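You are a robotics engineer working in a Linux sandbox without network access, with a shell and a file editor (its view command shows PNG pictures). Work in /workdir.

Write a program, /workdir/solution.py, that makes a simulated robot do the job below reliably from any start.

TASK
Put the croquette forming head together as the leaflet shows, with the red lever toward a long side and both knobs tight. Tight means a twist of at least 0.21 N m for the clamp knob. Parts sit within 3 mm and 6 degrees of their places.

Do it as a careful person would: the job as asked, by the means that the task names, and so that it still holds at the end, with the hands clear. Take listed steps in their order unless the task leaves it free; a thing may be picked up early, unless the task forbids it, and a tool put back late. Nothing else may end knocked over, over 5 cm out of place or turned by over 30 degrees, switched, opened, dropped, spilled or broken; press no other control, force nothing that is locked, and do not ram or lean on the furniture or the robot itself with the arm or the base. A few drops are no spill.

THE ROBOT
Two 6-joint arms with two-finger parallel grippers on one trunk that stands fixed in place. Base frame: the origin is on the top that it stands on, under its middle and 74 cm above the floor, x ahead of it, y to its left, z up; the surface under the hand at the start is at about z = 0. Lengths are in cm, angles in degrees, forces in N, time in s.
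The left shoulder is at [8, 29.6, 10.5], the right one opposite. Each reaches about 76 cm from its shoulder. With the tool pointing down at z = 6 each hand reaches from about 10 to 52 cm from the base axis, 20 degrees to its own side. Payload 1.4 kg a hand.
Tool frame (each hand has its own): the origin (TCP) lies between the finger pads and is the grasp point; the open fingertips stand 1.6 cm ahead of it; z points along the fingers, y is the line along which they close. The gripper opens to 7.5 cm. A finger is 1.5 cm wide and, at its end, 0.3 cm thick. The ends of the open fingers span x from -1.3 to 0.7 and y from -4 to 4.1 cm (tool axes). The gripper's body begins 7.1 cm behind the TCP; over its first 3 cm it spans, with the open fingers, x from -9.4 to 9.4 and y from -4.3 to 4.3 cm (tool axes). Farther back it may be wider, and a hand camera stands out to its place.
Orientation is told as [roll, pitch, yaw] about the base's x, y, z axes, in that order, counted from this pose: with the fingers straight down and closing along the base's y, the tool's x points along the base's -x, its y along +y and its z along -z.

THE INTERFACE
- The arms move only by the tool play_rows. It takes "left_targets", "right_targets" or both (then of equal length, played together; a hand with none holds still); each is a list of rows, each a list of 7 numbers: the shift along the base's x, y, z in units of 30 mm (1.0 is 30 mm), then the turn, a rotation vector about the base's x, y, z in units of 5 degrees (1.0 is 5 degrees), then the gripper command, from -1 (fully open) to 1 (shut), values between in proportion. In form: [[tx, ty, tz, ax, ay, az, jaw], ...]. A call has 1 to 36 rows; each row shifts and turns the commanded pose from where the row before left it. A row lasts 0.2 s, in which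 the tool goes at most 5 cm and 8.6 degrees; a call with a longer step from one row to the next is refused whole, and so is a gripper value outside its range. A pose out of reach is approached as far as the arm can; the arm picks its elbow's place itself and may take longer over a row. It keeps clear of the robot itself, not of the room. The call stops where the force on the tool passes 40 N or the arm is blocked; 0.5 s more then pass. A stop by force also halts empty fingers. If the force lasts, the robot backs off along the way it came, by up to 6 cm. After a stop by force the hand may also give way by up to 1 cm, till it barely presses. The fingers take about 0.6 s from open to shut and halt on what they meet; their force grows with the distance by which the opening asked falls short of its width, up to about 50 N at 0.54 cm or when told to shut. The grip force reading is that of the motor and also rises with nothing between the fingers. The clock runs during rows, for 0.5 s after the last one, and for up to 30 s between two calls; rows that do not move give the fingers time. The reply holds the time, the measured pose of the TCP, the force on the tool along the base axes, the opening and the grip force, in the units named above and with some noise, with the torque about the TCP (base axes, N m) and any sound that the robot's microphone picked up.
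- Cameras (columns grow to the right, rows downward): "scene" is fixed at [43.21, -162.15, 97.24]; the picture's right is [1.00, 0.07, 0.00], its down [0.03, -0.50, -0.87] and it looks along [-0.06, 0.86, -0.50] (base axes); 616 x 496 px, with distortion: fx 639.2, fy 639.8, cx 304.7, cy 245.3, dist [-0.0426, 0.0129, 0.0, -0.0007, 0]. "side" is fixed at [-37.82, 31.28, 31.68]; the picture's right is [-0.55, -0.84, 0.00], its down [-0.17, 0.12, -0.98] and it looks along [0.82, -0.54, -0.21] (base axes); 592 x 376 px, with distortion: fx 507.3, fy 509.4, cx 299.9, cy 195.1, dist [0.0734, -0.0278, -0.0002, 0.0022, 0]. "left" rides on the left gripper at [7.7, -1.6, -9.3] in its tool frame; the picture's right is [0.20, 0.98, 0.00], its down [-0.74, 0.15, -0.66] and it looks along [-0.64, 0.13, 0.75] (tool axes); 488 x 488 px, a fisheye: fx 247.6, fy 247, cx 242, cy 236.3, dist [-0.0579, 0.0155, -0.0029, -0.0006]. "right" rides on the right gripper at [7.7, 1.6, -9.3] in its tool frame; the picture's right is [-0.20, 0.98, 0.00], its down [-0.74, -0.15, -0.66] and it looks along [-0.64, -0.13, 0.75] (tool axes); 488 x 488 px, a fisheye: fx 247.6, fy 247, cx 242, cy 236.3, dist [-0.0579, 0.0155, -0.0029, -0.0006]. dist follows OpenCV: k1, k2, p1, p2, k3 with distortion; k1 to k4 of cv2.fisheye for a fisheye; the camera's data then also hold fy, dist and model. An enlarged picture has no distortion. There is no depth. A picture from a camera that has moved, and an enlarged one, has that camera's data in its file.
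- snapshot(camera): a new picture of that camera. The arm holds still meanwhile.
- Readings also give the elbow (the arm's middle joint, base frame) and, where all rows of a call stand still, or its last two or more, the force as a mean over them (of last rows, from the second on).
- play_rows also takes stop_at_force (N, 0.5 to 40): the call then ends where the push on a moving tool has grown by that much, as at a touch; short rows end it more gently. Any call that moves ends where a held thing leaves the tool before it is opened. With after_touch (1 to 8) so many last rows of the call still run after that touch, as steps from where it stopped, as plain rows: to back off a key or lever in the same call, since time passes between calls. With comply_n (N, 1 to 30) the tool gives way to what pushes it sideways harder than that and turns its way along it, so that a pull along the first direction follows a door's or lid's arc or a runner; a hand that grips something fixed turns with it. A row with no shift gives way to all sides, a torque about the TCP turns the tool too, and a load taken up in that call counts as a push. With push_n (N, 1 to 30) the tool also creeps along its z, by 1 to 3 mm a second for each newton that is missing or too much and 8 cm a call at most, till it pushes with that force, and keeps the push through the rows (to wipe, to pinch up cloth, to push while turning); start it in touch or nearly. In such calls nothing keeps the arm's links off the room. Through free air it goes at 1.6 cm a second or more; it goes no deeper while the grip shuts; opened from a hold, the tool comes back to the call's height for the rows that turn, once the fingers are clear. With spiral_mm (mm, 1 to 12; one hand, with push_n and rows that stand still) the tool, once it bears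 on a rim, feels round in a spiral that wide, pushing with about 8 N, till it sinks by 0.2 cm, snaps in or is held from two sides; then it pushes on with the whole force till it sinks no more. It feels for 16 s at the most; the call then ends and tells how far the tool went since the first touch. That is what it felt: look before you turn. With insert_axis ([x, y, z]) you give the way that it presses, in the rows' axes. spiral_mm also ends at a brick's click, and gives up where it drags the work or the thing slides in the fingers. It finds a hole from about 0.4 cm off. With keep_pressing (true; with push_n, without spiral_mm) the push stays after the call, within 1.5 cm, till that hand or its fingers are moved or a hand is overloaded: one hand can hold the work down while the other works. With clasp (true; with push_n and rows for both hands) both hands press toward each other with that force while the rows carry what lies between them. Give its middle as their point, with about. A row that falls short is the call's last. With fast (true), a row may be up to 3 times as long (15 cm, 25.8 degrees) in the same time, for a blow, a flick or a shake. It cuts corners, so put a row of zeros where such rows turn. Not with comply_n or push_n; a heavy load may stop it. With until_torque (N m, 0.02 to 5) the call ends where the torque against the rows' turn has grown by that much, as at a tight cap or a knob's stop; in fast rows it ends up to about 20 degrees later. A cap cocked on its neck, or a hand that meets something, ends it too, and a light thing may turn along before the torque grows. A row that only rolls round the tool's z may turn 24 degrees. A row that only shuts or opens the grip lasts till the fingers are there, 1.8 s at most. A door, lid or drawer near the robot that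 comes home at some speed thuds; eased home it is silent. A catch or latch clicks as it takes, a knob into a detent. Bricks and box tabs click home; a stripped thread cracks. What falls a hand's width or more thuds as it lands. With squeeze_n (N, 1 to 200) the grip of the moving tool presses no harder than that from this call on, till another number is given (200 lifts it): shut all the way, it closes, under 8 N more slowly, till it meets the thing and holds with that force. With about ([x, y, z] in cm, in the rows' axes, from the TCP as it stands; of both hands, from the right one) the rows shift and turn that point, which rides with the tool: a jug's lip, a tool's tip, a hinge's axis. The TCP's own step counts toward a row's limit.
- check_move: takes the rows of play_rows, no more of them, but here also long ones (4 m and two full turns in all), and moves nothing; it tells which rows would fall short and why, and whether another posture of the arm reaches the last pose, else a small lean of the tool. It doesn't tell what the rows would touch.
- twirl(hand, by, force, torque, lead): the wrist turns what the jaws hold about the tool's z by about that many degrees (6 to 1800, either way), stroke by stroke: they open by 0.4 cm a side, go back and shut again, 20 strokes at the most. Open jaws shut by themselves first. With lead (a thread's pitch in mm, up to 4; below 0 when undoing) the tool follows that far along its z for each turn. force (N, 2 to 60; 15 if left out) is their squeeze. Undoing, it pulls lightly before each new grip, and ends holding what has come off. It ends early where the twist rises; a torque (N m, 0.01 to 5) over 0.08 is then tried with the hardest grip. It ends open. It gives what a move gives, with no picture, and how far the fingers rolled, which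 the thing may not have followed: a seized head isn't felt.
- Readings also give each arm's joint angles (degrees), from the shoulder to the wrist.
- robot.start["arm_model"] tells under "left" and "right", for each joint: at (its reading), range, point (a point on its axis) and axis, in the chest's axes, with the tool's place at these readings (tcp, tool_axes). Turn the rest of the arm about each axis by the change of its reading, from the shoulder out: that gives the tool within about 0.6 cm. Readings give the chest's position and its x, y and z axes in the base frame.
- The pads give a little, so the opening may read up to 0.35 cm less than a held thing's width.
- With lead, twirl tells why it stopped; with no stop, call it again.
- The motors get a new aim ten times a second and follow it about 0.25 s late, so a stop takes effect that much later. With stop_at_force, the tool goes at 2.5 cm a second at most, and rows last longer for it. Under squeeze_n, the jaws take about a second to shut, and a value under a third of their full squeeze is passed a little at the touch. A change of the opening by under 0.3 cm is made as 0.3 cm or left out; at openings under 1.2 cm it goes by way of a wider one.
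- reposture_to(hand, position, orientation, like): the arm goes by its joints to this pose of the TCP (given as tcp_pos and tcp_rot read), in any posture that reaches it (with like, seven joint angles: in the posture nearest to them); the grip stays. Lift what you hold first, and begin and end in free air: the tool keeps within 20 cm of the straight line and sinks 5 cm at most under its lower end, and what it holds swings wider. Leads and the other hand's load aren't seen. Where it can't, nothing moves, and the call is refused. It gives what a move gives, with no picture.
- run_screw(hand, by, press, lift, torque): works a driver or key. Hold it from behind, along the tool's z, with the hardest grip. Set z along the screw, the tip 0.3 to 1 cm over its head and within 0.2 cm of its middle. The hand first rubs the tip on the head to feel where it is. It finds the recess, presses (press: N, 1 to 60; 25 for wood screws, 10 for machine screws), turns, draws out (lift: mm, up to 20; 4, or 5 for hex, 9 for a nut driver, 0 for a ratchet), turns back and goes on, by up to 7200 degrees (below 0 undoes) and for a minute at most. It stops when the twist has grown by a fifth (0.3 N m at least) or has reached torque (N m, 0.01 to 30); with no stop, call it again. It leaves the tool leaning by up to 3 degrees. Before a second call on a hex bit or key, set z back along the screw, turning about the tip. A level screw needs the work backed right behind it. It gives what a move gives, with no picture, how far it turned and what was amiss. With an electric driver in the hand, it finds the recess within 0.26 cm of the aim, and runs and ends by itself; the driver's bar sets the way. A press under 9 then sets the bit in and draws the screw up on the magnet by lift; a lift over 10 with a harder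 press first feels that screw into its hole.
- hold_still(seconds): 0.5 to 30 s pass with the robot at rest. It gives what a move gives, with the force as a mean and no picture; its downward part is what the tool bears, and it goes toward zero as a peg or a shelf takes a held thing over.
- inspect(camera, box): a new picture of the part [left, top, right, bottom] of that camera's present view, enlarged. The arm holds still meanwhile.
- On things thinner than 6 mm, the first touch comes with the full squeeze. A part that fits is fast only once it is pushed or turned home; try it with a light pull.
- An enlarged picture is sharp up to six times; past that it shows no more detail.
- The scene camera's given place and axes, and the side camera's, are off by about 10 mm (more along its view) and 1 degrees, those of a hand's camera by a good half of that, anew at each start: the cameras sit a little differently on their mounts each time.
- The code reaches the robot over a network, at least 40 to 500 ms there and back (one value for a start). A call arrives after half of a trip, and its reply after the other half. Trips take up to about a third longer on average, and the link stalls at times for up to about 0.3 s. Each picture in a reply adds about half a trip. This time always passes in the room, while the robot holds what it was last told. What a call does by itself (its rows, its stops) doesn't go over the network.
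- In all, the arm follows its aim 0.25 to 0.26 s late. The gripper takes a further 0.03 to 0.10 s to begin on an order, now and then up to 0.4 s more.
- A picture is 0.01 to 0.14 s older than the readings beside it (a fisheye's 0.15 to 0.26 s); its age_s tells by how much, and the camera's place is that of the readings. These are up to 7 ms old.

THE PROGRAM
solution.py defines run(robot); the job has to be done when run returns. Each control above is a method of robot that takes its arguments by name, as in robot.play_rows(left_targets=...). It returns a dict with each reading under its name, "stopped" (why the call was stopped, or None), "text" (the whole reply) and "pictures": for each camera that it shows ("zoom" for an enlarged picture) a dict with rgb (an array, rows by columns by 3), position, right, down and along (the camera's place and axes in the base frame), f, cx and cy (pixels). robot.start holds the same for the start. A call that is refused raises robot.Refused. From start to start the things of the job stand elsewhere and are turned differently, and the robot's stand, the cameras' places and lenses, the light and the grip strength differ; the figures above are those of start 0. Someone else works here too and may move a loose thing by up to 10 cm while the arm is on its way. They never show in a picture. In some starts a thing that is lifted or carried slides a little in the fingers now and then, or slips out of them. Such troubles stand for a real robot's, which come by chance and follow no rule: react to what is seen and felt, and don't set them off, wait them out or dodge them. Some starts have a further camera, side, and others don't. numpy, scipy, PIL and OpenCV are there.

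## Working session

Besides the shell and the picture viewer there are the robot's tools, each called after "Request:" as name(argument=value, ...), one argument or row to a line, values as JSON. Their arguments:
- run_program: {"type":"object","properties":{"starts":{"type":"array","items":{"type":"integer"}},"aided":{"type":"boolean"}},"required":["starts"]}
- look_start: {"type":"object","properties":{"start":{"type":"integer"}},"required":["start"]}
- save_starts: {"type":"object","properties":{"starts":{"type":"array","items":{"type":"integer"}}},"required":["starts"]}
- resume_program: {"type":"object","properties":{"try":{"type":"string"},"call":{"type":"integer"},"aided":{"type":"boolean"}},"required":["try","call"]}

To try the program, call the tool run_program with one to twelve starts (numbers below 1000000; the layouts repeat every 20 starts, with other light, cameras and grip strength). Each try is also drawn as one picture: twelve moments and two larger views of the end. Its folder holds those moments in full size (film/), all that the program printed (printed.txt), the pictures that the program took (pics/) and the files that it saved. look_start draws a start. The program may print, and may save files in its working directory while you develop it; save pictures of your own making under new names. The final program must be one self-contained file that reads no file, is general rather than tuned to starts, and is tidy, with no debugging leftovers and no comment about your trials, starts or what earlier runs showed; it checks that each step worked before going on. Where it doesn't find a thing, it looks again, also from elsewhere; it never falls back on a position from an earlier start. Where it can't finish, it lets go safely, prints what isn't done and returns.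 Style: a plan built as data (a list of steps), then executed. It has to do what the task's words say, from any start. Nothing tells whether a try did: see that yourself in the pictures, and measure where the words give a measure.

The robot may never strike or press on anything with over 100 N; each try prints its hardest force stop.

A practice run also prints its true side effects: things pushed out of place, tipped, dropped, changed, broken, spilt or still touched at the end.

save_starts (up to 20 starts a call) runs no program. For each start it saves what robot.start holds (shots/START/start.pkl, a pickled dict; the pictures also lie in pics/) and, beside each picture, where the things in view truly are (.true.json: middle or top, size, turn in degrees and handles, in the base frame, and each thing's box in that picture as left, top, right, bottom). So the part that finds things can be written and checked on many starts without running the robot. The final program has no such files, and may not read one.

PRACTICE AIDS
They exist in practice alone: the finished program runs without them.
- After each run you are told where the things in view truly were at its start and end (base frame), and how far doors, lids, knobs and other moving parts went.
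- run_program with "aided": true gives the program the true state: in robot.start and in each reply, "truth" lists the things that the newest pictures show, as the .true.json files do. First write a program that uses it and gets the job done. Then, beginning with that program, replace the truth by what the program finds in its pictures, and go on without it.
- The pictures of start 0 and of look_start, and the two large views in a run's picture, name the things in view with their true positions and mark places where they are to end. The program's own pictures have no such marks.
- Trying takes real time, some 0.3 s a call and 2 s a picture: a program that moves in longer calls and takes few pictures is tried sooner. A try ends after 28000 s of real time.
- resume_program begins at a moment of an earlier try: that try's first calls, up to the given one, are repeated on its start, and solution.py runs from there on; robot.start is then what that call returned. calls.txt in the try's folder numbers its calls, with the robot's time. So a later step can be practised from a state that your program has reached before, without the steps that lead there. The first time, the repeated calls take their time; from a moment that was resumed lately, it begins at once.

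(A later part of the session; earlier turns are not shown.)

Request:
run_program(
  starts=[34,35,38,42,20,21,23,25,27,29,31,37],
  aided=true,
)

```text
start 34: the program ran to its end; ended at 1487 s after 680 calls; force stops 0; side effects: none; picture: runs/036_start34/film.png
truly, at the start (base frame, cm): forming head plate middle [40.7, -14.0, 3.6], turned -48.0 degrees; iris jaw middle [10.0, -7.3, 1.5], turned -150.0 degrees; iris jaw middle [40.8, 7.5, 1.5], turned -17.0 degrees; iris jaw middle [16.2, -23.0, 1.5], turned -10.0 degrees; iris jaw middle [31.3, 10.6, 1.5], turned 46.0 degrees; iris jaw middle [28.4, -3.4, 1.5], turned 170.0 degrees; iris jaw middle [14.1, 2.3, 1.5], turned 153.0 degrees; drive ring middle [57.7, -22.8, 1.7], turned 142.0 degrees; bridge plate middle [27.5, -36.1, 0.5], turned -20.0 degrees; dough nozzle middle [61.8, -8.7, 1.7], turned -143.0 degrees; filling tube middle [28.0, 17.8, 2.2], turned 114.0 degrees; spacer sleeve middle [44.0, -29.1, 1.6], turned 2.0 degrees; spacer sleeve middle [26.1, -15.8, 1.6], turned 151.0 degrees; clamp knob middle [47.9, -0.3, 0.9], turned 114.0 degrees; clamp knob middle [52.5, -5.3, 0.9], turned 30.0 degrees; forming head leaflet middle [53.0, 18.2, 13.3], turned -45.0 degrees
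truly, at the end (base frame, cm): forming head plate middle [40.7, -14.0, 3.6], turned -48.0 degrees; iris jaw middle [38.0, -15.6, 3.1], turned -170.0 degrees; iris jaw middle [43.4, -12.6, 3.1], turned 13.0 degrees; iris jaw middle [40.6, -17.1, 3.1], turned -107.0 degrees; iris jaw middle [43.4, -15.7, 3.1], turned -47.0 degrees; iris jaw middle [38.0, -12.4, 3.1], turned 132.0 degrees; iris jaw middle [40.8, -10.9, 3.1], turned 72.0 degrees; drive ring middle [42.4, -12.6, 4.7], turned 132.0 degrees; bridge plate middle [27.5, -36.1, 0.5], turned -20.0 degrees; dough nozzle middle [61.8, -8.7, 1.7], turned -143.0 degrees; filling tube middle [28.0, 17.8, 2.2], turned 114.0 degrees; spacer sleeve middle [44.0, -29.1, 1.6], turned 2.0 degrees; spacer sleeve middle [26.1, -15.8, 1.6], turned 151.0 degrees; clamp knob middle [47.9, -0.3, 0.9], turned 114.0 degrees; clamp knob middle [52.5, -5.3, 0.9], turned 30.0 degrees
jaw 2 on its pin: dropped
jaw 4 on its pin: dropped
jaw 6 on its pin: dropped
jaw 6 on its pin: the jaw is not where it was
jaw 6 on its pin: the jaw is not where it was
drive ring over the pegs: dropped
drive ring over the pegs: the arm stopped (stopped in row 6 (right hand): the held thing left the tool; the commanded pose is now the measured one)
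The forming head is put together.
calls 680 time 2001 cpu 178 MB 487

start 35: the program ran to its end; ended at 1374 s after 690 calls; force stops 0; side effects: fh ring is still touched; picture: runs/036_start35/film.png
truly, at the start (base frame, cm): forming head plate middle [43.6, -24.4, 3.6], turned -40.0 degrees; iris jaw middle [26.4, -42.5, 1.5], turned -179.0 degrees; iris jaw middle [14.4, -2.0, 1.5], turned 19.0 degrees; iris jaw middle [25.8, -23.5, 1.5], turned -139.0 degrees; iris jaw middle [14.1, -25.0, 1.5], turned 54.0 degrees; iris jaw middle [39.2, -3.4, 1.5], turned -169.0 degrees; iris jaw middle [28.7, -15.1, 1.5], turned -148.0 degrees; drive ring middle [58.3, -35.4, 1.7], turned 135.0 degrees; bridge plate middle [36.6, -34.2, 0.5], turned -45.0 degrees; dough nozzle middle [47.3, -9.8, 1.7], turned -25.0 degrees; filling tube middle [25.2, -8.4, 2.2], turned -133.0 degrees; spacer sleeve middle [53.9, -20.7, 1.6], turned -21.0 degrees; spacer sleeve middle [68.1, -38.1, 1.6], turned -116.0 degrees; clamp knob middle [50.5, -15.8, 0.9], turned -22.0 degrees; clamp knob middle [45.1, -44.8, 0.9], turned -153.0 degrees; forming head leaflet middle [54.0, 8.1, 13.3], turned -44.0 degrees
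truly, at the end (base frame, cm): forming head plate middle [43.6, -24.4, 3.6], turned -40.0 degrees; iris jaw middle [41.1, -26.3, 3.1], turned -160.0 degrees; iris jaw middle [43.9, -27.6, 3.1], turned -101.0 degrees; iris jaw middle [46.4, -25.7, 3.1], turned -40.0 degrees; iris jaw middle [43.2, -21.3, 3.1], turned 79.0 degrees; iris jaw middle [46.1, -22.6, 3.1], turned 20.0 degrees; iris jaw middle [40.7, -23.1, 3.1], turned 140.0 degrees; drive ring middle [53.8, -29.1, 11.3], turned 128.0 degrees; bridge plate middle [36.6, -34.2, 0.5], turned -45.0 degrees; dough nozzle middle [47.3, -9.8, 1.7], turned -25.0 degrees; filling tube middle [25.2, -8.4, 2.2], turned -133.0 degrees; spacer sleeve middle [53.9, -20.7, 1.6], turned -21.0 degrees; spacer sleeve middle [68.1, -38.1, 1.6], turned -116.0 degrees; clamp knob middle [50.5, -15.8, 0.9], turned -22.0 degrees; clamp knob middle [45.1, -44.8, 0.9], turned -153.0 degrees; forming head leaflet middle [54.0, 8.1, 13.3], turned -44.0 degrees
jaw 2 on its pin: dropped
jaw 4 on its pin: dropped
jaw 4 on its pin: the jaw is not where it was
jaw 4 on its pin: the jaw is not where it was
jaw 6 on its pin: dropped
jaw 6 on its pin: the jaw does not sit right
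drive ring over the pegs: dropped
drive ring over the pegs: the jaw does not sit right
drive ring over the pegs: dropped
drive ring over the pegs: a pose is out of reach
drive ring over the pegs: a pose is out of reach
drive ring over the pegs: a pose is out of reach
drive ring over the pegs: a pose is out of reach
drive ring over the pegs: a pose is out of reach
drive ring over the pegs: a pose is out of reach
Not done: drive ring over the pegs
calls 690 time 1804 cpu 167 MB 491

start 38: the program ran to its end; ended at 879 s after 380 calls; force stops 0; side effects: none; picture: runs/036_start38/film.png
truly, at the start (base frame, cm): forming head plate middle [39.4, -22.4, 3.6], turned -45.0 degrees; iris jaw middle [20.9, -36.0, 1.5], turned 29.0 degrees; iris jaw middle [35.3, -4.3, 1.5], turned 69.0 degrees; iris jaw middle [10.8, -18.4, 1.5], turned -8.0 degrees; iris jaw middle [23.1, -10.7, 1.5], turned -110.0 degrees; iris jaw middle [11.0, -3.3, 1.5], turned 38.0 degrees; iris jaw middle [30.1, 7.5, 1.5], turned 103.0 degrees; drive ring middle [57.7, -32.3, 1.7], turned -134.0 degrees; bridge plate middle [29.4, -29.1, 0.5], turned -44.0 degrees; dough nozzle middle [62.2, -22.7, 1.7], turned 141.0 degrees; filling tube middle [68.7, -18.5, 2.2], turned -7.0 degrees; spacer sleeve middle [45.8, -33.6, 1.6], turned -23.0 degrees; spacer sleeve middle [49.5, -41.5, 1.6], turned 76.0 degrees; clamp knob middle [46.2, -2.4, 0.9], turned -40.0 degrees; clamp knob middle [51.0, -18.9, 0.9], turned -24.0 degrees; forming head leaflet middle [53.8, 9.8, 13.3], turned -45.0 degrees
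truly, at the end (base frame, cm): forming head plate middle [39.8, -22.2, 3.6], turned -46.0 degrees; iris jaw middle [37.1, -20.7, 3.1], turned 134.0 degrees; iris jaw middle [35.3, -4.3, 1.5], turned 69.0 degrees; iris jaw middle [10.8, -18.4, 1.5], turned -8.0 degrees; iris jaw middle [26.6, -2.9, 1.5], turned -62.0 degrees; iris jaw middle [11.0, -3.3, 1.5], turned 38.0 degrees; iris jaw middle [30.1, 7.5, 1.5], turned 103.0 degrees; drive ring middle [57.7, -32.3, 1.7], turned -134.0 degrees; bridge plate middle [29.4, -29.0, 0.5], turned -45.0 degrees; dough nozzle middle [62.2, -22.7, 1.7], turned 141.0 degrees; filling tube middle [68.7, -18.5, 2.2], turned -7.0 degrees; spacer sleeve middle [45.8, -33.6, 1.6], turned -23.0 degrees; spacer sleeve middle [49.5, -41.5, 1.6], turned 76.0 degrees; clamp knob middle [46.2, -2.4, 0.9], turned -40.0 degrees; clamp knob middle [51.0, -18.9, 0.9], turned -24.0 degrees; forming head leaflet middle [53.8, 9.8, 13.3], turned -45.0 degrees
jaw 2 on its pin: dropped
jaw 2 on its pin: the fingers missed the jaw
jaw 2 on its pin: the fingers missed the jaw
jaw 2 on its pin: a pose is out of reach
jaw 2 on its pin: the base plate was not found
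jaw 2 on its pin: the base plate was not found
jaw 2 on its pin: the base plate was not found
jaw 2 on its pin: the base plate was not found
jaw 2 on its pin: the base plate was not found
Not done: jaw 2 on its pin; jaw 3 on its pin; jaw 4 on its pin; jaw 5 on its pin; jaw 6 on its pin; drive ring over the pegs
calls 380 time 1137 cpu 165 MB 452

start 42: the program ran to its end; ended at 1192 s after 599 calls; force stops 0; side effects: none; picture: runs/036_start42/film.png
truly, at the start (base frame, cm): forming head plate middle [38.0, -13.6, 3.6], turned -56.0 degrees; iris jaw middle [19.2, -8.4, 1.5], turned 74.0 degrees; iris jaw middle [24.2, 13.9, 1.5], turned 123.0 degrees; iris jaw middle [20.2, 6.0, 1.5], turned -125.0 degrees; iris jaw middle [12.4, -17.8, 1.5], turned -93.0 degrees; iris jaw middle [34.7, 8.2, 1.5], turned -38.0 degrees; iris jaw middle [27.7, -0.3, 1.5], turned 39.0 degrees; drive ring middle [59.6, -24.7, 1.7], turned 125.0 degrees; bridge plate middle [22.7, -25.8, 0.5], turned 49.0 degrees; dough nozzle middle [66.9, -10.6, 1.7], turned 17.0 degrees; filling tube middle [31.8, -27.3, 2.2], turned -80.0 degrees; spacer sleeve middle [40.1, -39.0, 1.6], turned -29.0 degrees; spacer sleeve middle [47.5, -40.7, 1.6], turned -107.0 degrees; clamp knob middle [42.1, 2.6, 0.9], turned -163.0 degrees; clamp knob middle [49.3, -1.3, 0.9], turned 59.0 degrees; forming head leaflet middle [53.9, 15.5, 13.3], turned -46.0 degrees
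truly, at the end (base frame, cm): forming head plate middle [38.0, -13.6, 3.6], turned -56.0 degrees; iris jaw middle [40.9, -12.6, 3.1], turned 5.0 degrees; iris jaw middle [38.5, -10.6, 3.1], turned 64.0 degrees; iris jaw middle [35.5, -11.6, 3.1], turned 125.0 degrees; iris jaw middle [35.0, -14.8, 3.1], turned -176.0 degrees; iris jaw middle [37.5, -16.8, 3.1], turned -115.0 degrees; iris jaw middle [40.4, -15.6, 3.1], turned -55.0 degrees; drive ring middle [39.7, -12.5, 4.7], turned 125.0 degrees; bridge plate middle [22.7, -25.8, 0.5], turned 49.0 degrees; dough nozzle middle [66.9, -10.6, 1.7], turned 17.0 degrees; filling tube middle [31.8, -27.3, 2.2], turned -80.0 degrees; spacer sleeve middle [40.1, -39.0, 1.6], turned -29.0 degrees; spacer sleeve middle [47.5, -40.7, 1.6], turned -107.0 degrees; clamp knob middle [42.1, 2.6, 0.9], turned -163.0 degrees; clamp knob middle [49.3, -1.3, 0.9], turned 59.0 degrees
jaw 2 on its pin: dropped
jaw 4 on its pin: dropped
jaw 6 on its pin: dropped
drive ring over the pegs: dropped
drive ring over the pegs: the arm stopped (stopped in row 5 (right hand): the held thing left the tool; the commanded pose is now the measured one)
drive ring over the pegs: dropped
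drive ring over the pegs: the arm stopped (stopped in row 6 (right hand): the held thing left the tool; the commanded pose is now the measured one)
The forming head is put together.
calls 599 time 1569 cpu 164 MB 488

start 20: the program ran to its end; ended at 1381 s after 607 calls; force stops 0; side effects: none; picture: runs/036_start20/film.png
truly, at the start (base frame, cm): forming head plate middle [46.4, -19.6, 3.6], turned -47.0 degrees; iris jaw middle [26.9, -16.0, 1.5], turned -10.0 degrees; iris jaw middle [22.2, 13.5, 1.5], turned -157.0 degrees; iris jaw middle [34.5, -26.8, 1.5], turned -51.0 degrees; iris jaw middle [19.4, -24.0, 1.5], turned -50.0 degrees; iris jaw middle [37.2, -5.9, 1.5], turned -114.0 degrees; iris jaw middle [17.6, 3.3, 1.5], turned 127.0 degrees; drive ring middle [55.5, -37.0, 1.7], turned 128.0 degrees; bridge plate middle [28.1, -36.5, 0.5], turned -54.0 degrees; dough nozzle middle [63.2, -17.0, 1.7], turned -35.0 degrees; filling tube middle [65.5, -22.4, 2.2], turned -57.0 degrees; spacer sleeve middle [50.6, -8.5, 1.6], turned -139.0 degrees; spacer sleeve middle [44.9, -33.3, 1.6], turned 29.0 degrees; clamp knob middle [38.4, 5.9, 0.9], turned 59.0 degrees; clamp knob middle [26.8, 1.6, 0.9], turned 175.0 degrees; forming head leaflet middle [56.6, 11.5, 13.3], turned -44.0 degrees
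truly, at the end (base frame, cm): forming head plate middle [46.4, -19.6, 3.6], turned -47.0 degrees; iris jaw middle [49.1, -21.3, 3.1], turned -47.0 degrees; iris jaw middle [46.4, -16.5, 3.1], turned 73.0 degrees; iris jaw middle [46.3, -22.8, 3.1], turned -105.0 degrees; iris jaw middle [49.1, -18.1, 3.1], turned 14.0 degrees; iris jaw middle [43.7, -21.2, 3.1], turned -167.0 degrees; iris jaw middle [43.7, -18.1, 3.1], turned 133.0 degrees; drive ring middle [47.9, -18.2, 4.7], turned 133.0 degrees; bridge plate middle [41.9, -27.6, 1.4], turned -53.0 degrees; dough nozzle middle [63.2, -17.0, 1.7], turned -35.0 degrees; filling tube middle [65.5, -22.4, 2.2], turned -57.0 degrees; spacer sleeve middle [41.0, -13.9, 3.2], turned 174.0 degrees; spacer sleeve middle [51.8, -25.3, 3.2], turned 37.0 degrees; clamp knob middle [38.4, 5.9, 0.9], turned 59.0 degrees; clamp knob middle [26.8, 1.6, 0.9], turned 175.0 degrees
second sleeve on its stud: dropped
bridge on the studs: dropped
bridge on the studs: the hand cannot get at the bridge
bridge on the studs: the hand cannot get at the bridge
bridge on the studs: the hand cannot get at the bridge
bridge on the studs: the hand cannot get at the bridge
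bridge on the studs: the hand cannot get at the bridge
bridge on the studs: the hand cannot get at the bridge
bridge on the studs: the hand cannot get at the bridge
bridge on the studs: the hand cannot get at the bridge
Not done: bridge on the studs; first knob on its stud; second knob on its stud; nozzle in the bridge; filling tube in the nozzle
calls 607 time 1861 cpu 225 MB 468

start 21: the program ran to its end; ended at 2919 s after 1087 calls; force stops 0; side effects: none; picture: runs/036_start21/film.png
truly, at the start (base frame, cm): forming head plate middle [42.2, -20.5, 3.6], turned -44.0 degrees; iris jaw middle [7.5, -11.6, 1.5], turned 111.0 degrees; iris jaw middle [13.0, -1.9, 1.5], turned 78.0 degrees; iris jaw middle [27.2, 0.6, 1.5], turned 85.0 degrees; iris jaw middle [14.2, -23.8, 1.5], turned 109.0 degrees; iris jaw middle [39.3, -1.2, 1.5], turned -12.0 degrees; iris jaw middle [32.4, 7.3, 1.5], turned -135.0 degrees; drive ring middle [56.6, -32.1, 1.7], turned 131.0 degrees; bridge plate middle [35.1, -42.4, 0.5], turned -44.0 degrees; dough nozzle middle [66.1, -18.2, 1.7], turned -145.0 degrees; filling tube middle [21.9, -22.2, 2.2], turned -55.0 degrees; spacer sleeve middle [49.0, -9.3, 1.6], turned 158.0 degrees; spacer sleeve middle [33.4, -27.0, 1.6], turned 145.0 degrees; clamp knob middle [23.8, -7.9, 0.9], turned -16.0 degrees; clamp knob middle [41.5, -37.3, 0.9], turned -32.0 degrees; forming head leaflet middle [53.6, 9.8, 13.3], turned -45.0 degrees
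truly, at the end (base frame, cm): forming head plate middle [42.2, -20.5, 3.6], turned -44.0 degrees; iris jaw middle [39.5, -19.0, 3.1], turned 136.0 degrees; iris jaw middle [45.0, -22.0, 3.1], turned -44.0 degrees; iris jaw middle [44.9, -18.8, 3.1], turned 16.0 degrees; iris jaw middle [42.1, -17.3, 3.1], turned 76.0 degrees; iris jaw middle [42.3, -23.6, 3.1], turned -104.0 degrees; iris jaw middle [39.5, -22.2, 3.1], turned -164.0 degrees; drive ring middle [43.7, -19.0, 4.7], turned 135.0 degrees; bridge plate middle [35.1, -42.4, 0.5], turned -44.0 degrees; dough nozzle middle [66.1, -18.2, 1.7], turned -145.0 degrees; filling tube middle [21.9, -22.2, 2.2], turned -55.0 degrees; spacer sleeve middle [36.6, -15.1, 3.2], turned 99.0 degrees; spacer sleeve middle [47.8, -25.9, 3.2], turned 149.0 degrees; clamp knob middle [23.8, -7.9, 0.9], turned -16.0 degrees; clamp knob middle [41.5, -37.3, 0.9], turned -32.0 degrees
second sleeve on its stud: dropped
second sleeve on its stud: no sleeve was found
second sleeve on its stud: no sleeve was found
second sleeve on its stud: no sleeve was found
second sleeve on its stud: no sleeve was found
second sleeve on its stud: no sleeve was found
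second sleeve on its stud: no sleeve was found
second sleeve on its stud: no sleeve was found
second sleeve on its stud: no sleeve was found
Not done: second sleeve on its stud; bridge on the studs; first knob on its stud; second knob on its stud; nozzle in the bridge; filling tube in the nozzle
calls 1087 time 3346 cpu 394 MB 465

start 23: the program ran to its end; ended at 3393 s after 1515 calls; force stops 0; side effects: none; picture: runs/036_start23/film.png
truly, at the start (base frame, cm): forming head plate middle [46.1, -14.4, 3.6], turned -117.0 degrees; iris jaw middle [41.5, 8.2, 1.5], turned -30.0 degrees; iris jaw middle [30.3, -9.6, 1.5], turned 81.0 degrees; iris jaw middle [16.9, 11.4, 1.5], turned -27.0 degrees; iris jaw middle [17.4, -2.9, 1.5], turned -142.0 degrees; iris jaw middle [34.1, 2.5, 1.5], turned 74.0 degrees; iris jaw middle [28.4, 10.5, 1.5], turned -120.0 degrees; drive ring middle [54.6, -32.4, 1.7], turned -35.0 degrees; bridge plate middle [26.0, -34.9, 0.5], turned -56.0 degrees; dough nozzle middle [43.8, -41.7, 1.7], turned 77.0 degrees; filling tube middle [15.2, -10.5, 2.2], turned 80.0 degrees; spacer sleeve middle [51.6, -0.4, 1.6], turned -73.0 degrees; spacer sleeve middle [32.0, -26.6, 1.6], turned -62.0 degrees; clamp knob middle [32.1, 16.1, 0.9], turned 51.0 degrees; clamp knob middle [60.8, -18.4, 0.9], turned 67.0 degrees; forming head leaflet middle [53.7, 16.9, 13.3], turned -45.0 degrees
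truly, at the end (base frame, cm): forming head plate middle [46.1, -14.4, 3.6], turned -117.0 degrees; iris jaw middle [48.4, -16.4, 3.1], turned -57.0 degrees; iris jaw middle [43.1, -15.4, 3.1], turned -178.0 degrees; iris jaw middle [45.5, -17.5, 3.1], turned -117.0 degrees; iris jaw middle [43.7, -12.3, 3.1], turned 123.0 degrees; iris jaw middle [46.7, -11.3, 3.1], turned 62.0 degrees; iris jaw middle [49.1, -13.4, 3.1], turned 4.0 degrees; drive ring middle [47.9, -15.4, 4.7], turned 62.0 degrees; bridge plate middle [46.1, -14.4, 5.3], turned 63.0 degrees; dough nozzle middle [46.1, -14.4, 6.6], turned 166.0 degrees; filling tube middle [46.2, -14.4, 7.5], turned 11.0 degrees; spacer sleeve middle [49.7, -7.4, 3.2], turned -106.0 degrees; spacer sleeve middle [42.5, -21.3, 3.2], turned -56.0 degrees; clamp knob middle [42.5, -21.3, 7.4], turned 4.0 degrees; clamp knob middle [49.7, -7.4, 7.4], turned 95.0 degrees
second sleeve on its stud: dropped
bridge on the studs: dropped
bridge on the studs: dropped
bridge on the studs: the bridge is not where it was
nozzle in the bridge: dropped
filling tube in the nozzle: dropped
filling tube in the nozzle: no tube was found
filling tube in the nozzle: no tube was found
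filling tube in the nozzle: no tube was found
filling tube in the nozzle: no tube was found
filling tube in the nozzle: no tube was found
filling tube in the nozzle: no tube was found
filling tube in the nozzle: no tube was found
filling tube in the nozzle: no tube was found
Not done: filling tube in the nozzle
calls 1515 time 4373 cpu 545 MB 496

start 25: the program ran to its end; ended at 3009 s after 1315 calls; force stops 0; side effects: none; picture: runs/036_start25/film.png
truly, at the start (base frame, cm): forming head plate middle [36.1, -13.5, 3.6], turned -48.0 degrees; iris jaw middle [12.6, -15.3, 1.5], turned 110.0 degrees; iris jaw middle [33.5, 13.3, 1.5], turned -151.0 degrees; iris jaw middle [18.6, -2.1, 1.5], turned 46.0 degrees; iris jaw middle [25.9, 6.0, 1.5], turned 35.0 degrees; iris jaw middle [10.9, 12.6, 1.5], turned -18.0 degrees; iris jaw middle [50.3, -4.0, 1.5], turned -133.0 degrees; drive ring middle [51.0, -23.6, 1.7], turned 137.0 degrees; bridge plate middle [30.3, -38.6, 0.5], turned 147.0 degrees; dough nozzle middle [58.2, -13.4, 1.7], turned 174.0 degrees; filling tube middle [56.5, -6.8, 2.2], turned 28.0 degrees; spacer sleeve middle [61.0, -25.8, 1.6], turned 93.0 degrees; spacer sleeve middle [20.7, -13.1, 1.6], turned -107.0 degrees; clamp knob middle [24.1, -17.3, 0.9], turned 156.0 degrees; clamp knob middle [44.0, 0.5, 0.9], turned 142.0 degrees; forming head leaflet middle [53.6, 16.9, 13.3], turned -45.0 degrees
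truly, at the end (base frame, cm): forming head plate middle [36.1, -13.5, 3.6], turned -48.0 degrees; iris jaw middle [33.5, -11.9, 3.1], turned 132.0 degrees; iris jaw middle [36.3, -10.4, 3.1], turned 72.0 degrees; iris jaw middle [38.8, -15.1, 3.1], turned -50.0 degrees; iris jaw middle [36.0, -16.7, 3.1], turned -108.0 degrees; iris jaw middle [33.4, -15.0, 3.1], turned -168.0 degrees; iris jaw middle [38.8, -12.0, 3.1], turned 11.0 degrees; drive ring middle [37.8, -12.1, 4.7], turned 132.0 degrees; bridge plate middle [36.1, -13.5, 5.3], turned 131.0 degrees; dough nozzle middle [36.1, -13.5, 6.6], turned -175.0 degrees; filling tube middle [43.7, -10.7, 1.9], turned -149.0 degrees; spacer sleeve middle [30.9, -7.7, 3.2], turned 112.0 degrees; spacer sleeve middle [41.2, -19.4, 3.2], turned -150.0 degrees; clamp knob middle [41.2, -19.4, 7.4], turned 138.0 degrees; clamp knob middle [30.9, -7.7, 7.4], turned 146.0 degrees
jaw 1 on its pin: something has been moved
second sleeve on its stud: dropped
bridge on the studs: dropped
bridge on the studs: dropped
nozzle in the bridge: dropped
filling tube in the nozzle: dropped
filling tube in the nozzle: the hand cannot get at the tube
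filling tube in the nozzle: no tube was found
filling tube in the nozzle: the hand cannot get at the tube
filling tube in the nozzle: the tube is not where it was
filling tube in the nozzle: no tube was found
filling tube in the nozzle: the hand cannot get at the tube
filling tube in the nozzle: the hand cannot get at the tube
filling tube in the nozzle: the hand cannot get at the tube
Not done: filling tube in the nozzle
calls 1315 time 3753 cpu 497 MB 500

start 27: the program ran to its end; ended at 3546 s after 1622 calls; force stops 0; side effects: none; picture: runs/036_start27/film.png
truly, at the start (base frame, cm): forming head plate middle [46.5, -17.2, 3.6], turned -37.0 degrees; iris jaw middle [18.0, -33.2, 1.5], turned -95.0 degrees; iris jaw middle [22.6, -20.8, 1.5], turned -139.0 degrees; iris jaw middle [31.8, 10.6, 1.5], turned -103.0 degrees; iris jaw middle [30.3, -11.4, 1.5], turned -156.0 degrees; iris jaw middle [61.3, -11.6, 1.5], turned -135.0 degrees; iris jaw middle [40.0, -1.7, 1.5], turned -40.0 degrees; drive ring middle [62.9, -34.0, 1.7], turned -100.0 degrees; bridge plate middle [37.6, -29.9, 0.5], turned -44.0 degrees; dough nozzle middle [66.3, -16.4, 1.7], turned -114.0 degrees; filling tube middle [55.0, -4.4, 2.2], turned 3.0 degrees; spacer sleeve middle [36.4, -36.7, 1.6], turned 129.0 degrees; spacer sleeve middle [46.2, -41.8, 1.6], turned -120.0 degrees; clamp knob middle [30.9, -0.2, 0.9], turned -65.0 degrees; clamp knob middle [52.4, -43.5, 0.9], turned -62.0 degrees; forming head leaflet middle [58.4, 11.7, 13.3], turned -44.0 degrees
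truly, at the end (base frame, cm): forming head plate middle [46.5, -17.2, 3.6], turned -37.0 degrees; iris jaw middle [48.9, -15.3, 3.1], turned 22.0 degrees; iris jaw middle [44.1, -19.3, 3.1], turned -157.0 degrees; iris jaw middle [49.4, -18.3, 3.1], turned -36.0 degrees; iris jaw middle [43.6, -16.2, 3.1], turned 143.0 degrees; iris jaw middle [46.0, -14.2, 3.1], turned 83.0 degrees; iris jaw middle [47.1, -20.4, 3.1], turned -97.0 degrees; drive ring middle [47.8, -15.6, 4.7], turned 143.0 degrees; bridge plate middle [46.5, -17.2, 5.3], turned -37.0 degrees; dough nozzle middle [46.5, -17.2, 6.6], turned -144.0 degrees; filling tube middle [46.5, -17.2, 7.5], turned 1.0 degrees; spacer sleeve middle [52.8, -21.9, 3.2], turned 153.0 degrees; spacer sleeve middle [40.3, -12.5, 3.2], turned 27.0 degrees; clamp knob middle [52.8, -21.9, 7.4], turned -105.0 degrees; clamp knob middle [40.3, -12.5, 7.4], turned -13.0 degrees
drive ring over the pegs: the arm stopped (stopped in row 5 (right hand): the held thing left the tool; the commanded pose is now the measured one)
second sleeve on its stud: dropped
second sleeve on its stud: the hand cannot get at the sleeve
second sleeve on its stud: the hand cannot get at the sleeve
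bridge on the studs: dropped
bridge on the studs: the hand cannot get at the bridge
bridge on the studs: the hand cannot get at the bridge
bridge on the studs: dropped
nozzle in the bridge: dropped
filling tube in the nozzle: dropped
filling tube in the nozzle: no tube was found
filling tube in the nozzle: the hand cannot get at the tube
filling tube in the nozzle: no tube was found
filling tube in the nozzle: the hand cannot get at the tube
filling tube in the nozzle: no tube was found
filling tube in the nozzle: no tube was found
filling tube in the nozzle: no tube was found
filling tube in the nozzle: no tube was found
Not done: filling tube in the nozzle
calls 1622 time 4860 cpu 563 MB 487

start 29: the program ran to its end; ended at 1618 s after 725 calls; force stops 0; side effects: none; picture: runs/036_start29/film.png
truly, at the start (base frame, cm): forming head plate middle [42.0, -12.5, 3.6], turned -34.0 degrees; iris jaw middle [15.9, -20.0, 1.5], turned -102.0 degrees; iris jaw middle [18.8, 1.5, 1.5], turned 92.0 degrees; iris jaw middle [42.3, 7.1, 1.5], turned -127.0 degrees; iris jaw middle [9.2, -11.9, 1.5], turned 85.0 degrees; iris jaw middle [28.1, 7.5, 1.5], turned -60.0 degrees; iris jaw middle [21.8, -10.0, 1.5], turned 38.0 degrees; drive ring middle [54.8, -24.8, 1.7], turned 135.0 degrees; bridge plate middle [30.5, -21.7, 0.5], turned -42.0 degrees; dough nozzle middle [61.0, -11.3, 1.7], turned 92.0 degrees; filling tube middle [50.6, -2.7, 2.2], turned -109.0 degrees; spacer sleeve middle [43.4, -32.2, 1.6], turned 106.0 degrees; spacer sleeve middle [50.2, -35.0, 1.6], turned 38.0 degrees; clamp knob middle [27.1, 18.9, 0.9], turned 167.0 degrees; clamp knob middle [24.3, -26.2, 0.9], turned -179.0 degrees; forming head leaflet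 middle [53.6, 16.9, 13.3], turned -45.0 degrees
truly, at the end (base frame, cm): forming head plate middle [42.0, -12.5, 3.6], turned -34.0 degrees; iris jaw middle [39.0, -11.6, 3.1], turned 146.0 degrees; iris jaw middle [44.3, -10.5, 3.1], turned 27.0 degrees; iris jaw middle [41.3, -9.4, 3.1], turned 86.0 degrees; iris jaw middle [44.9, -13.5, 3.1], turned -34.0 degrees; iris jaw middle [39.7, -14.6, 3.1], turned -154.0 degrees; iris jaw middle [42.6, -15.6, 3.1], turned -94.0 degrees; drive ring middle [43.2, -10.7, 4.7], turned 146.0 degrees; bridge plate middle [30.5, -21.7, 0.5], turned -42.0 degrees; dough nozzle middle [61.0, -11.3, 1.7], turned 92.0 degrees; filling tube middle [50.6, -2.7, 2.2], turned -109.0 degrees; spacer sleeve middle [48.5, -16.8, 3.2], turned 125.0 degrees; spacer sleeve middle [34.5, -11.3, 2.5], turned 167.0 degrees; clamp knob middle [27.1, 18.9, 0.9], turned 167.0 degrees; clamp knob middle [24.3, -26.2, 0.9], turned -179.0 degrees
second sleeve on its stud: dropped
second sleeve on its stud: the hand cannot get at the sleeve
second sleeve on its stud: the hand cannot get at the sleeve
second sleeve on its stud: the hand cannot get at the sleeve
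second sleeve on its stud: the hand cannot get at the sleeve
second sleeve on its stud: the hand cannot get at the sleeve
second sleeve on its stud: the hand cannot get at the sleeve
second sleeve on its stud: the hand cannot get at the sleeve
second sleeve on its stud: the sleeve is not where it was
Not done: second sleeve on its stud; bridge on the studs; first knob on its stud; second knob on its stud; nozzle in the bridge; filling tube in the nozzle
calls 725 time 2047 cpu 252 MB 469

start 31: the program ran to its end; ended at 1859 s after 732 calls; force stops 0; side effects: none; picture: runs/036_start31/film.png
truly, at the start (base frame, cm): forming head plate middle [40.6, -12.2, 3.6], turned -44.0 degrees; iris jaw middle [18.8, -4.4, 1.5], turned -154.0 degrees; iris jaw middle [50.5, -2.2, 1.5], turned -33.0 degrees; iris jaw middle [15.4, -18.4, 1.5], turned -92.0 degrees; iris jaw middle [16.2, 13.0, 1.5], turned -90.0 degrees; iris jaw middle [28.5, -0.9, 1.5], turned -151.0 degrees; iris jaw middle [26.0, 9.3, 1.5], turned 12.0 degrees; drive ring middle [56.7, -25.8, 1.7], turned 129.0 degrees; bridge plate middle [31.1, -18.8, 0.5], turned -43.0 degrees; dough nozzle middle [35.6, -39.5, 1.7], turned -131.0 degrees; filling tube middle [41.4, 2.4, 2.2], turned -105.0 degrees; spacer sleeve middle [44.3, -31.5, 1.6], turned -84.0 degrees; spacer sleeve middle [23.3, -32.8, 1.6], turned 107.0 degrees; clamp knob middle [28.8, -36.5, 0.9], turned 93.0 degrees; clamp knob middle [58.4, -9.1, 0.9], turned 10.0 degrees; forming head leaflet middle [54.2, 15.4, 13.3], turned -45.0 degrees
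truly, at the end (base frame, cm): forming head plate middle [40.6, -12.2, 3.6], turned -44.0 degrees; iris jaw middle [37.8, -10.7, 3.1], turned 137.0 degrees; iris jaw middle [43.2, -10.4, 3.1], turned 16.0 degrees; iris jaw middle [43.3, -13.6, 3.1], turned -43.0 degrees; iris jaw middle [40.4, -9.0, 3.1], turned 76.0 degrees; iris jaw middle [38.0, -13.9, 3.1], turned -164.0 degrees; iris jaw middle [40.7, -15.3, 3.1], turned -104.0 degrees; drive ring middle [42.1, -10.6, 4.7], turned 137.0 degrees; bridge plate middle [31.1, -18.8, 0.5], turned -43.0 degrees; dough nozzle middle [35.6, -39.5, 1.7], turned -131.0 degrees; filling tube middle [41.4, 2.4, 2.2], turned -105.0 degrees; spacer sleeve middle [46.2, -17.6, 3.2], turned -87.0 degrees; spacer sleeve middle [34.9, -6.7, 3.2], turned 100.0 degrees; clamp knob middle [28.8, -36.5, 0.9], turned 93.0 degrees; clamp knob middle [58.4, -9.1, 0.9], turned 10.0 degrees
second sleeve on its stud: dropped
second sleeve on its stud: no sleeve was found
second sleeve on its stud: the sleeve is not where it was
second sleeve on its stud: the sleeve is not where it was
second sleeve on its stud: the hand cannot get at the sleeve
second sleeve on its stud: the sleeve is not where it was
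second sleeve on its stud: the hand cannot get at the sleeve
second sleeve on its stud: the sleeve is not where it was
second sleeve on its stud: the hand cannot get at the sleeve
Not done: second sleeve on its stud; bridge on the studs; first knob on its stud; second knob on its stud; nozzle in the bridge; filling tube in the nozzle
calls 732 time 2223 cpu 297 MB 455

start 37: the program ran to its end; ended at 2402 s after 1030 calls; force stops 0; side effects: none; picture: runs/036_start37/film.png
truly, at the start (base frame, cm): forming head plate middle [42.2, -23.0, 3.6], turned -51.0 degrees; iris jaw middle [29.9, -47.2, 1.5], turned 11.0 degrees; iris jaw middle [17.6, -34.4, 1.5], turned -22.0 degrees; iris jaw middle [12.2, -17.5, 1.5], turned -114.0 degrees; iris jaw middle [24.0, -7.5, 1.5], turned -85.0 degrees; iris jaw middle [36.9, -2.1, 1.5], turned -29.0 degrees; iris jaw middle [29.1, 4.2, 1.5], turned 78.0 degrees; drive ring middle [63.2, -28.0, 1.7], turned -45.0 degrees; bridge plate middle [31.0, -29.5, 0.5], turned -48.0 degrees; dough nozzle middle [49.0, -8.9, 1.7], turned -138.0 degrees; filling tube middle [42.7, -7.0, 2.2], turned 33.0 degrees; spacer sleeve middle [39.9, -42.5, 1.6], turned 108.0 degrees; spacer sleeve middle [31.8, -39.7, 1.6], turned 43.0 degrees; clamp knob middle [20.3, 7.1, 0.9], turned -58.0 degrees; clamp knob middle [58.2, -15.1, 0.9], turned 44.0 degrees; forming head leaflet middle [53.7, 9.8, 13.3], turned -45.0 degrees
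truly, at the end (base frame, cm): forming head plate middle [42.2, -23.0, 3.6], turned -51.0 degrees; iris jaw middle [39.5, -21.2, 3.1], turned 129.0 degrees; iris jaw middle [42.4, -19.9, 3.1], turned 69.0 degrees; iris jaw middle [44.9, -21.7, 3.1], turned 11.0 degrees; iris jaw middle [39.3, -24.4, 3.1], turned -171.0 degrees; iris jaw middle [41.9, -26.1, 3.1], turned -109.0 degrees; iris jaw middle [44.7, -24.8, 3.1], turned -50.0 degrees; drive ring middle [43.6, -21.7, 4.7], turned 129.0 degrees; bridge plate middle [31.0, -29.5, 0.5], turned -48.0 degrees; dough nozzle middle [49.0, -8.9, 1.7], turned -138.0 degrees; filling tube middle [42.7, -7.0, 2.2], turned 33.0 degrees; spacer sleeve middle [47.1, -29.0, 3.2], turned 132.0 degrees; spacer sleeve middle [37.2, -16.9, 3.2], turned -146.0 degrees; clamp knob middle [20.3, 7.1, 0.9], turned -58.0 degrees; clamp knob middle [58.2, -15.1, 0.9], turned 44.0 degrees
first sleeve on its stud: the sleeve is not where it was
second sleeve on its stud: dropped
second sleeve on its stud: no sleeve was found
second sleeve on its stud: no sleeve was found
second sleeve on its stud: no sleeve was found
second sleeve on its stud: the hand cannot get at the sleeve
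second sleeve on its stud: the hand cannot get at the sleeve
second sleeve on its stud: no sleeve was found
second sleeve on its stud: the hand cannot get at the sleeve
second sleeve on its stud: no sleeve was found
Not done: second sleeve on its stud; bridge on the studs; first knob on its stud; second knob on its stud; nozzle in the bridge; filling tube in the nozzle
calls 1030 time 2837 cpu 361 MB 466
```

```bash
cd /workdir; grep -vE "   fit|MISS|level|  insert|  check|cand|REPLATE|AGAIN" runs/036_start35/log.txt | cut -c1-220 | tail -n 50; echo; grep -vE "   fit|MISS|level|  insert|  check|cand|REPLATE|AGAIN" runs/036_start38/log.txt | cut -c1-220 | tail -n 72
```

```text
 538 1376   part ring [ 54.73 -36.78] 137 1.0
 538 1376 SEARCHED []
 538 1376 JAWCHECK
 544 1387 TROUBLE drive ring over the pegs: the jaw does not sit right
 548 1397 SEARCH [ 46.35 -24.12  11.55]
 554 1412 SEARCHED []
 554 1412 JAWCHECK
 560 1423   pick jaw cost 1.4 az/r [ 5.87 40.46] q [  6.  32.  79.  60.  85. -16.] lean 7
 564 1433    settle [ 0.11  0.02  0.06  0.17  0.03 -0.22] [ 0.6 -0.1  0.4] q [  6.  33.  72.  66.  86. -16.] cmd-q [-0.  -0.4  0.9 -0.6  0.1  0.1]
 568 1438    lower [ 0.04 -0.05  0.07  0.23 -0.2   0.14] [-0.4  0.8  0.3]
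 572 1446   picked w 1.06 hold vs plan [-0.05 -0.04  0.03 -0.5   0.01 -0.51]
 575 1458    settle [-0.07  0.02 -0.07  0.12  0.01  0.01] [ 1.2  0.4 -0.5] q [  7.  33.  74.  65.  87. -16.] cmd-q [-0.  -0.1  0.2 -0.2  0.2  0.1]
 577 1464    settle [-0.   -0.04 -0.07 -0.09 -0.12  0.02] [1.5 0.3 0.1] q [  7.  33.  74.  64.  87. -16.] cmd-q [-0.  -0.   0.   0.   0.   0.2]
 579 1471    settle [ 0.08  0.07 -0.1  -0.07 -0.05 -0.05] [ 0.7  0.1 -0.2] q [  7.  34.  74.  65.  87. -15.] cmd-q [-0.1 -0.2  0.3  0.  -0.   0. ]
 581 1479    settle [-0.09 -0.01 -0.13  0.14  0.43  0.06] [ 1.7 -0.1 -0.5] q [  7.  34.  74.  65.  87. -15.] cmd-q [-0.  -0.4  0.3 -0.2  0.2  0.2]
 583 1486    settle [-0.01 -0.05  0.19  0.04 -0.23  0.15] [ 0.6 -0.3 -0.4] q [  7.  33.  74.  65.  87. -15.] cmd-q [ 0.   0.   0.2 -0.2  0.2  0.3]
 589 1502 STEP 6 drive ring over the pegs 
 589 1503   pick ring cost 1.2 az/r [-7.92 49.18] q [-12.  49.  59.  57.  89.  -2.] lean 14
 594 1516    settle [ 0.02  0.07 -0.05 -0.16  0.06 -0.24] [ 1.4  0.2 -0.3] q [-12.  48.  56.  60.  90.  -1.] cmd-q [-0.2 -0.1  0.2 -0.1 -0.1 -0.1]
 597 1520    lower [ 0.07 -0.03  0.07 -0.09 -0.09 -0.16] [0.  0.2 1. ]
 601 1528   picked w 4.20 hold vs plan [-0.05 -0.02 -0.07 -0.36  0.38 -1.05]
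 603 1535 DROPPED ring at [ 42.27 -27.87  12.15] plate [ 43.25 -24.49]
 604 1536 TROUBLE drive ring over the pegs: dropped
 605 1537   FORGET ring [ 43.08 -24.52  10.4 ]
 610 1550 SEARCH [ 42.11 -27.87  12.15]
 644 1637 SEARCHED ['ring']
 660 1703 ASKEW ring near [ 43.08 -24.52  10.4 ] 8 views -> [ 50.9 -30.7   4.1] up [ 0.69 -0.22  0.69] tilt 47 minz 0.06
 660 1703   part ring [ 50.87 -30.67] 132 0.7
 660 1705   SNATCH cost 4.3 width 1.8 z [ 0.42 -0.41 -0.81] y [ 0.47  0.86 -0.19] q [ 13.  45.  67.  46. 118.  30.]
 663 1730    settle [ 0.07 -0.09 -0.02 -0.09  0.26  0.18] [0.5 1.1 0. ] q [ 17.  39.  63.  57. 120.  34.] cmd-q [ 0.1 -0.5  0.8 -0.4  0.1  0.4]
 665 1734    settle [-0.06 -0.05  0.01 -0.01 -0.01  0.06] [ 0.4  0.5 -0.1] q [ 15.  40.  67.  51. 119.  32.] cmd-q [ 0.  -0.1  0.2 -0.1  0.1  0.4]
 667 1739    settle [ 0.08  0.05  0.05 -0.12 -0.3  -0.19] [-0.1  0.4 -0.3] q [ 15.  41.  67.  50. 119.  32.] cmd-q [-0.1 -0.3  0.5 -0.2 -0.2  0.1]
 671 1746   SNATCHED w 1.73 [ 50.9 -30.7   4.3] up [ 0.68 -0.23  0.69] tilt 46 minz 0.29 [ 0.09 -0.1   0.06  0.18 -0.04 -0.09] [-1.6  0.6 -0.1]
 674 1756   SETDOWN ring [14.6 -6.5  2.8] up [-0.13  0.48  0.87] tilt 30 minz 0.00
 674 1756 TROUBLE drive ring over the pegs: a pose is out of reach
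 676 1762   SETDOWN ring [14.6 -6.5  2.8] up [-0.13  0.48  0.87] tilt 30 minz 0.00
 676 1762 TROUBLE drive ring over the pegs: a pose is out of reach
 678 1768   SETDOWN ring [14.6 -6.5  2.8] up [-0.13  0.48  0.87] tilt 30 minz 0.00
 678 1769 TROUBLE drive ring over the pegs: a pose is out of reach
 680 1774   SETDOWN ring [14.6 -6.5  2.8] up [-0.13  0.48  0.87] tilt 30 minz 0.00
 680 1774 TROUBLE drive ring over the pegs: a pose is out of reach
 682 1779   SETDOWN ring [14.6 -6.5  2.8] up [-0.13  0.48  0.87] tilt 30 minz 0.00
 682 1779 TROUBLE drive ring over the pegs: a pose is out of reach
 684 1785   SETDOWN ring [14.6 -6.5  2.8] up [-0.13  0.48  0.87] tilt 30 minz 0.00
 684 1785 TROUBLE drive ring over the pegs: a pose is out of reach
 686 1790   SETDOWN ring [14.6 -6.5  2.8] up [-0.13  0.48  0.87] tilt 30 minz 0.00
 688 1797   SETDOWN ring [14.6 -6.5  2.8] up [-0.13  0.48  0.87] tilt 30 minz 0.00
 690 1803   SETDOWN ring [14.6 -6.5  2.8] up [-0.13  0.48  0.87] tilt 30 minz 0.00
 690 1804 TROUBLE Not done: drive ring over the pegs
 690 1804 TROUBLE calls 690 time 1804 cpu 167 MB 491

  60  270    lower [ 0.12 -0.13 -0.1   0.12  0.04 -0.25] [-0.6 -0.1  0.9]
  64  277   picked w 1.04 hold vs plan [ 0.01  0.11  0.08 -0.1   0.02 -0.11]
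  67  292    settle [-0.05 -0.01 -0.07 -0.06 -0.12 -0.12] [0.2 0.6 1.1] q [ 19.  22.  93.  68.  87. -31.] cmd-q [ 0.   0.1 -0.2  0.1 -0.1  0. ]
  69  300    settle [ 0.08 -0.06  0.07  0.13 -0.04 -0.08] [-2.6  0.4 -0.6] q [ 18.  22.  92.  68.  87. -32.] cmd-q [ 0.2  0.   0.2 -0.2  0.   0.2]
  75  311 STEP 1 jaw 2 on its pin 
  75  315   pick jaw cost 0.5 az/r [45.77 26.02] q [ 41.  11. 115.  56.  87.  26.] lean 0
  80  327    settle [-0.01 -0.01  0.04  0.04  0.2  -0.  ] [0.7 0.1 0.4] q [ 41.   9. 111.  62.  86.  26.] cmd-q [ 0.2  0.   0.2 -0.3  0.1  0.2]
  83  331    lower [-0.    0.11  0.05  0.1   0.15  0.12] [-0.4  0.1  0.8]
  87  338   picked w 1.04 hold vs plan [ 0.01 -0.04 -0.04 -0.03 -0.45  0.23]
  89  345 DROPPED jaw at [ 37.81 -24.4   11.84] plate [ 40.39 -22.79]
  90  345 TROUBLE jaw 2 on its pin: dropped
  91  346   FORGET jaw [ 37.27 -24.4    8.61]
  96  356 SEARCH [ 37.8  -24.41  11.84]
 130  433 SEARCHED ['jaw']
 146  485 ASKEW jaw near [ 37.27 -24.4    8.61] 8 views -> [ 30.4 -25.4   3.3] up [ 0.44  0.05 -0.9 ] tilt 154 minz 0.31
 146  485   part jaw [ 30.41 -25.38] 133 -0.9
 146  486   SNATCH cost 11.9 width 4.34 z [ 0.4   0.39 -0.83] y [0.9  0.01 0.44] q [-20. -12. 148.  30.  57.  64.]
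 149  505    settle [-0.01  0.05 -0.2  -0.14  0.18  0.05] [0.3 1.3 0.5] q [-30. -20. 139.  53.  55.  52.] cmd-q [-0.  -0.3  0.   0.1 -0.1  0.1]
 151  510    settle [-0.03  0.09 -0.15  0.1   0.29 -0.08] [ 0.   0.2 -0.3] q [-22. -23. 145.  41.  60.  62.] cmd-q [-0.1 -0.4 -0.1  0.1 -0.1 -0.1]
 153  514    settle [-0.    0.03  0.02 -0.07 -0.   -0.08] [-0.1  0.8 -1. ] q [-23. -21. 146.  39.  58.  60.] cmd-q [-0.1 -0.2 -0.   0.  -0.2 -0.1]
 159  527   FORGET jaw [ 30.59 -25.49   2.97]
 159  527 TROUBLE jaw 2 on its pin: the fingers missed the jaw
 164  538 SEARCH [ 28.8  -28.01   7.58]
 198  617 SEARCHED ['jaw']
 212  667 ASKEW jaw near [ 30.59 -25.49   2.97] 7 views -> [ 33.4 -24.3   2.8] up [ 0.04  0.01 -1.  ] tilt 178 minz -0.17
 212  667   part jaw [ 33.38 -24.34] 141 -1.0
 212  667   SNATCH cost 12.0 width 4.34 z [-0.07  0.5  -0.86] y [0.98 0.21 0.04] q [-13.  20. 115.  60.  59.  55.]
 215  685    settle [ 0.04  0.05 -0.09  0.02 -0.09  0.02] [-0.9  0.2 -0.3] q [-19.  19. 102.  76.  60.  49.] cmd-q [-0.2 -0.3 -0.1  0.3 -0.1 -0.1]
 217  690    settle [-0.08  0.01  0.06  0.17 -0.16  0.12] [-0.2  0.  -0.5] q [-16.  20. 106.  72.  61.  53.] cmd-q [-0.  -0.1 -0.2  0.1  0.1  0.2]
 219  694    settle [-0.03 -0.07 -0.06 -0.04  0.11 -0.15] [0.4 0.2 0. ] q [-17.  19. 108.  70.  59.  52.] cmd-q [ 0.1 -0.2 -0.2  0.2 -0.1  0. ]
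 225  712   FORGET jaw [ 33.17 -24.44   3.2 ]
 225  712 TROUBLE jaw 2 on its pin: the fingers missed the jaw
 230  723 SEARCH [ 34.3  -27.8    7.67]
 262  797 SEARCHED ['jaw']
 278  850 ASKEW jaw near [ 33.17 -24.44   3.2 ] 8 views -> [ 33.2 -24.4   3. ] up [ 0.02 -0.01 -1.  ] tilt 179 minz -0.03
 278  850   part jaw [ 33.25 -24.36] 59 -1.0
 278  852   SNATCH cost 11.4 width 5.32 z [ 0.15  0.11 -0.98] y [-0.68  0.73 -0.02] q [ 15.   4. 122.  47.  83. -33.]
 281  862    settle [ 0.03 -0.14 -0.06 -0.01  0.12  0.03] [-0.3  0.9 -0.2] q [ 14.  -2. 112.  63.  83. -35.] cmd-q [ 0.2 -0.  -0.5  0.4 -0.1  0.1]
 283  866    settle [ 0.03  0.03  0.07  0.12 -0.1   0.11] [ 0.5 -0.2  0.7] q [ 14.   1. 115.  58.  83. -34.] cmd-q [ 0.1  0.1 -0.3  0.4 -0.1  0.1]
 285  869    settle [-0.01 -0.02  0.01 -0.13 -0.05 -0.  ] [-0.4 -0.2 -0.8] q [ 15.   2. 116.  57.  83. -34.] cmd-q [ 0.   0.1 -0.4  0.4 -0.2  0. ]
 289  875   SNATCHED w 5.17 [ 33.3 -24.3   3.1] up [-0.   -0.01 -1.  ] tilt 179 minz 0.12 [ 0.12  0.18  0.16 -0.13  0.02 -0.07] [-0.7 -0.2  0.1]
 292  880   SETDOWN jaw [ 28.7 -13.5   3. ] up [-0. -0. -1.] tilt 180 minz 0.00
 295  889    settle [ 0.01  0.04  0.2   0.04 -0.05  0.07] [0.7 0.  1.2] q [ 38.   5. 117.  50.  86. -13.] cmd-q [-0.1  0.1 -0.  -0.1 -0.2  0. ]
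 301  897    touched [ 28.1  -13.03   3.34] [ 28.07 -13.08   2.99] [-0.2 -1.4  3.2]
 303  898   FORGET jaw [ 28.68 -13.54   0.  ]
 303  898 SEARCH [ 28.68 -13.54   0.  ]
 338  962 SEARCHED ['jaw']
 354 1030 ASKEW jaw near [ 28.68 -13.54   0.  ] 8 views -> [ 29.5 -12.2   2.5] up [-0.23 -0.54 -0.81] tilt 144 minz 0.10
 354 1030   part jaw [ 29.5 -12.2] -134 -0.8
 354 1032   SNATCH cost 6.1 width 1.4 z [ 0.47  0.67 -0.58] y [0.23 0.54 0.81] q [  5. -15. 161.  -6.  48.  43.]
 357 1049    settle [ 0.11 -0.05 -0.14 -0.07  0.17 -0.06] [-0.1  0.4  0.1] q [-11. -29. 155.  27.  39.  25.] cmd-q [ 0.1 -0.7  0.2  0.1 -0.2  0.3]
 359 1053    settle [-0.04 -0.   -0.04  0.18  0.2  -0.14] [-0.1  0.8  0.1] q [ -4. -25. 160.  11.  43.  35.] cmd-q [ 0.2 -0.5  0.  -0.  -0.   0.2]
 361 1057    settle [-0.02 -0.05  0.11 -0.07 -0.19 -0.01] [-0.2 -0.1 -1.4] q [ -2. -26. 160.   9.  45.  37.] cmd-q [ 0.3 -0.1  0.2 -0.5 -0.   0.4]
 365 1065   SNATCHED w 1.31 [ 29.8 -12.2   2.5] up [-0.22 -0.54 -0.81] tilt 144 minz 0.12 [-0.02 -0.04  0.   -0.08 -0.06 -0.1 ] [ 0.6  0.9 -0.6]
 368 1071   SETDOWN jaw [27.  -3.2  1.1] up [ 0.48 -0.13  0.87] tilt 30 minz 0.00
 372 1094    settle [-0.03  0.12  0.07  0.39  0.41 -0.16] [-0.6  1.3  0.1] q [ 80.  34. 100.  58. 146.   6.] cmd-q [ 0.1  0.2 -0.1  0.2  0.2 -0.1]
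 377 1105    touched [25.39 -1.53  3.42] [25.14 -1.46  3.11] [-0.9  1.   0.4]
 380 1110   FORGET jaw [26.96 -3.21  0.  ]
 380 1110 SEARCH [26.96 -3.21  0.  ]
 380 1112 SEARCHED ['jaw']
 380 1117 ASKEW jaw near [26.96 -3.21  0.  ] 0 views -> False
 380 1122 ASKEW jaw near [ 40.81 -22.63   0.  ] 0 views -> False
 380 1122 JAWCHECK
 380 1124   pick jaw cost 1.1 az/r [61.05 12.93] q [ 82. -29. 148.  64.  87. -79.] lean 0
 380 1125 TROUBLE jaw 2 on its pin: a pose is out of reach
 380 1128 TROUBLE jaw 2 on its pin: the base plate was not found
 380 1129 TROUBLE jaw 2 on its pin: the base plate was not found
 380 1131 TROUBLE jaw 2 on its pin: the base plate was not found
 380 1134 TROUBLE jaw 2 on its pin: the base plate was not found
 380 1136 TROUBLE jaw 2 on its pin: the base plate was not found
 380 1137 TROUBLE Not done: jaw 2 on its pin; jaw 3 on its pin; jaw 4 on its pin; jaw 5 on its pin; jaw 6 on its pin; drive ring over the pegs
 380 1137 TROUBLE calls 380 time 1137 cpu 165 MB 452
```

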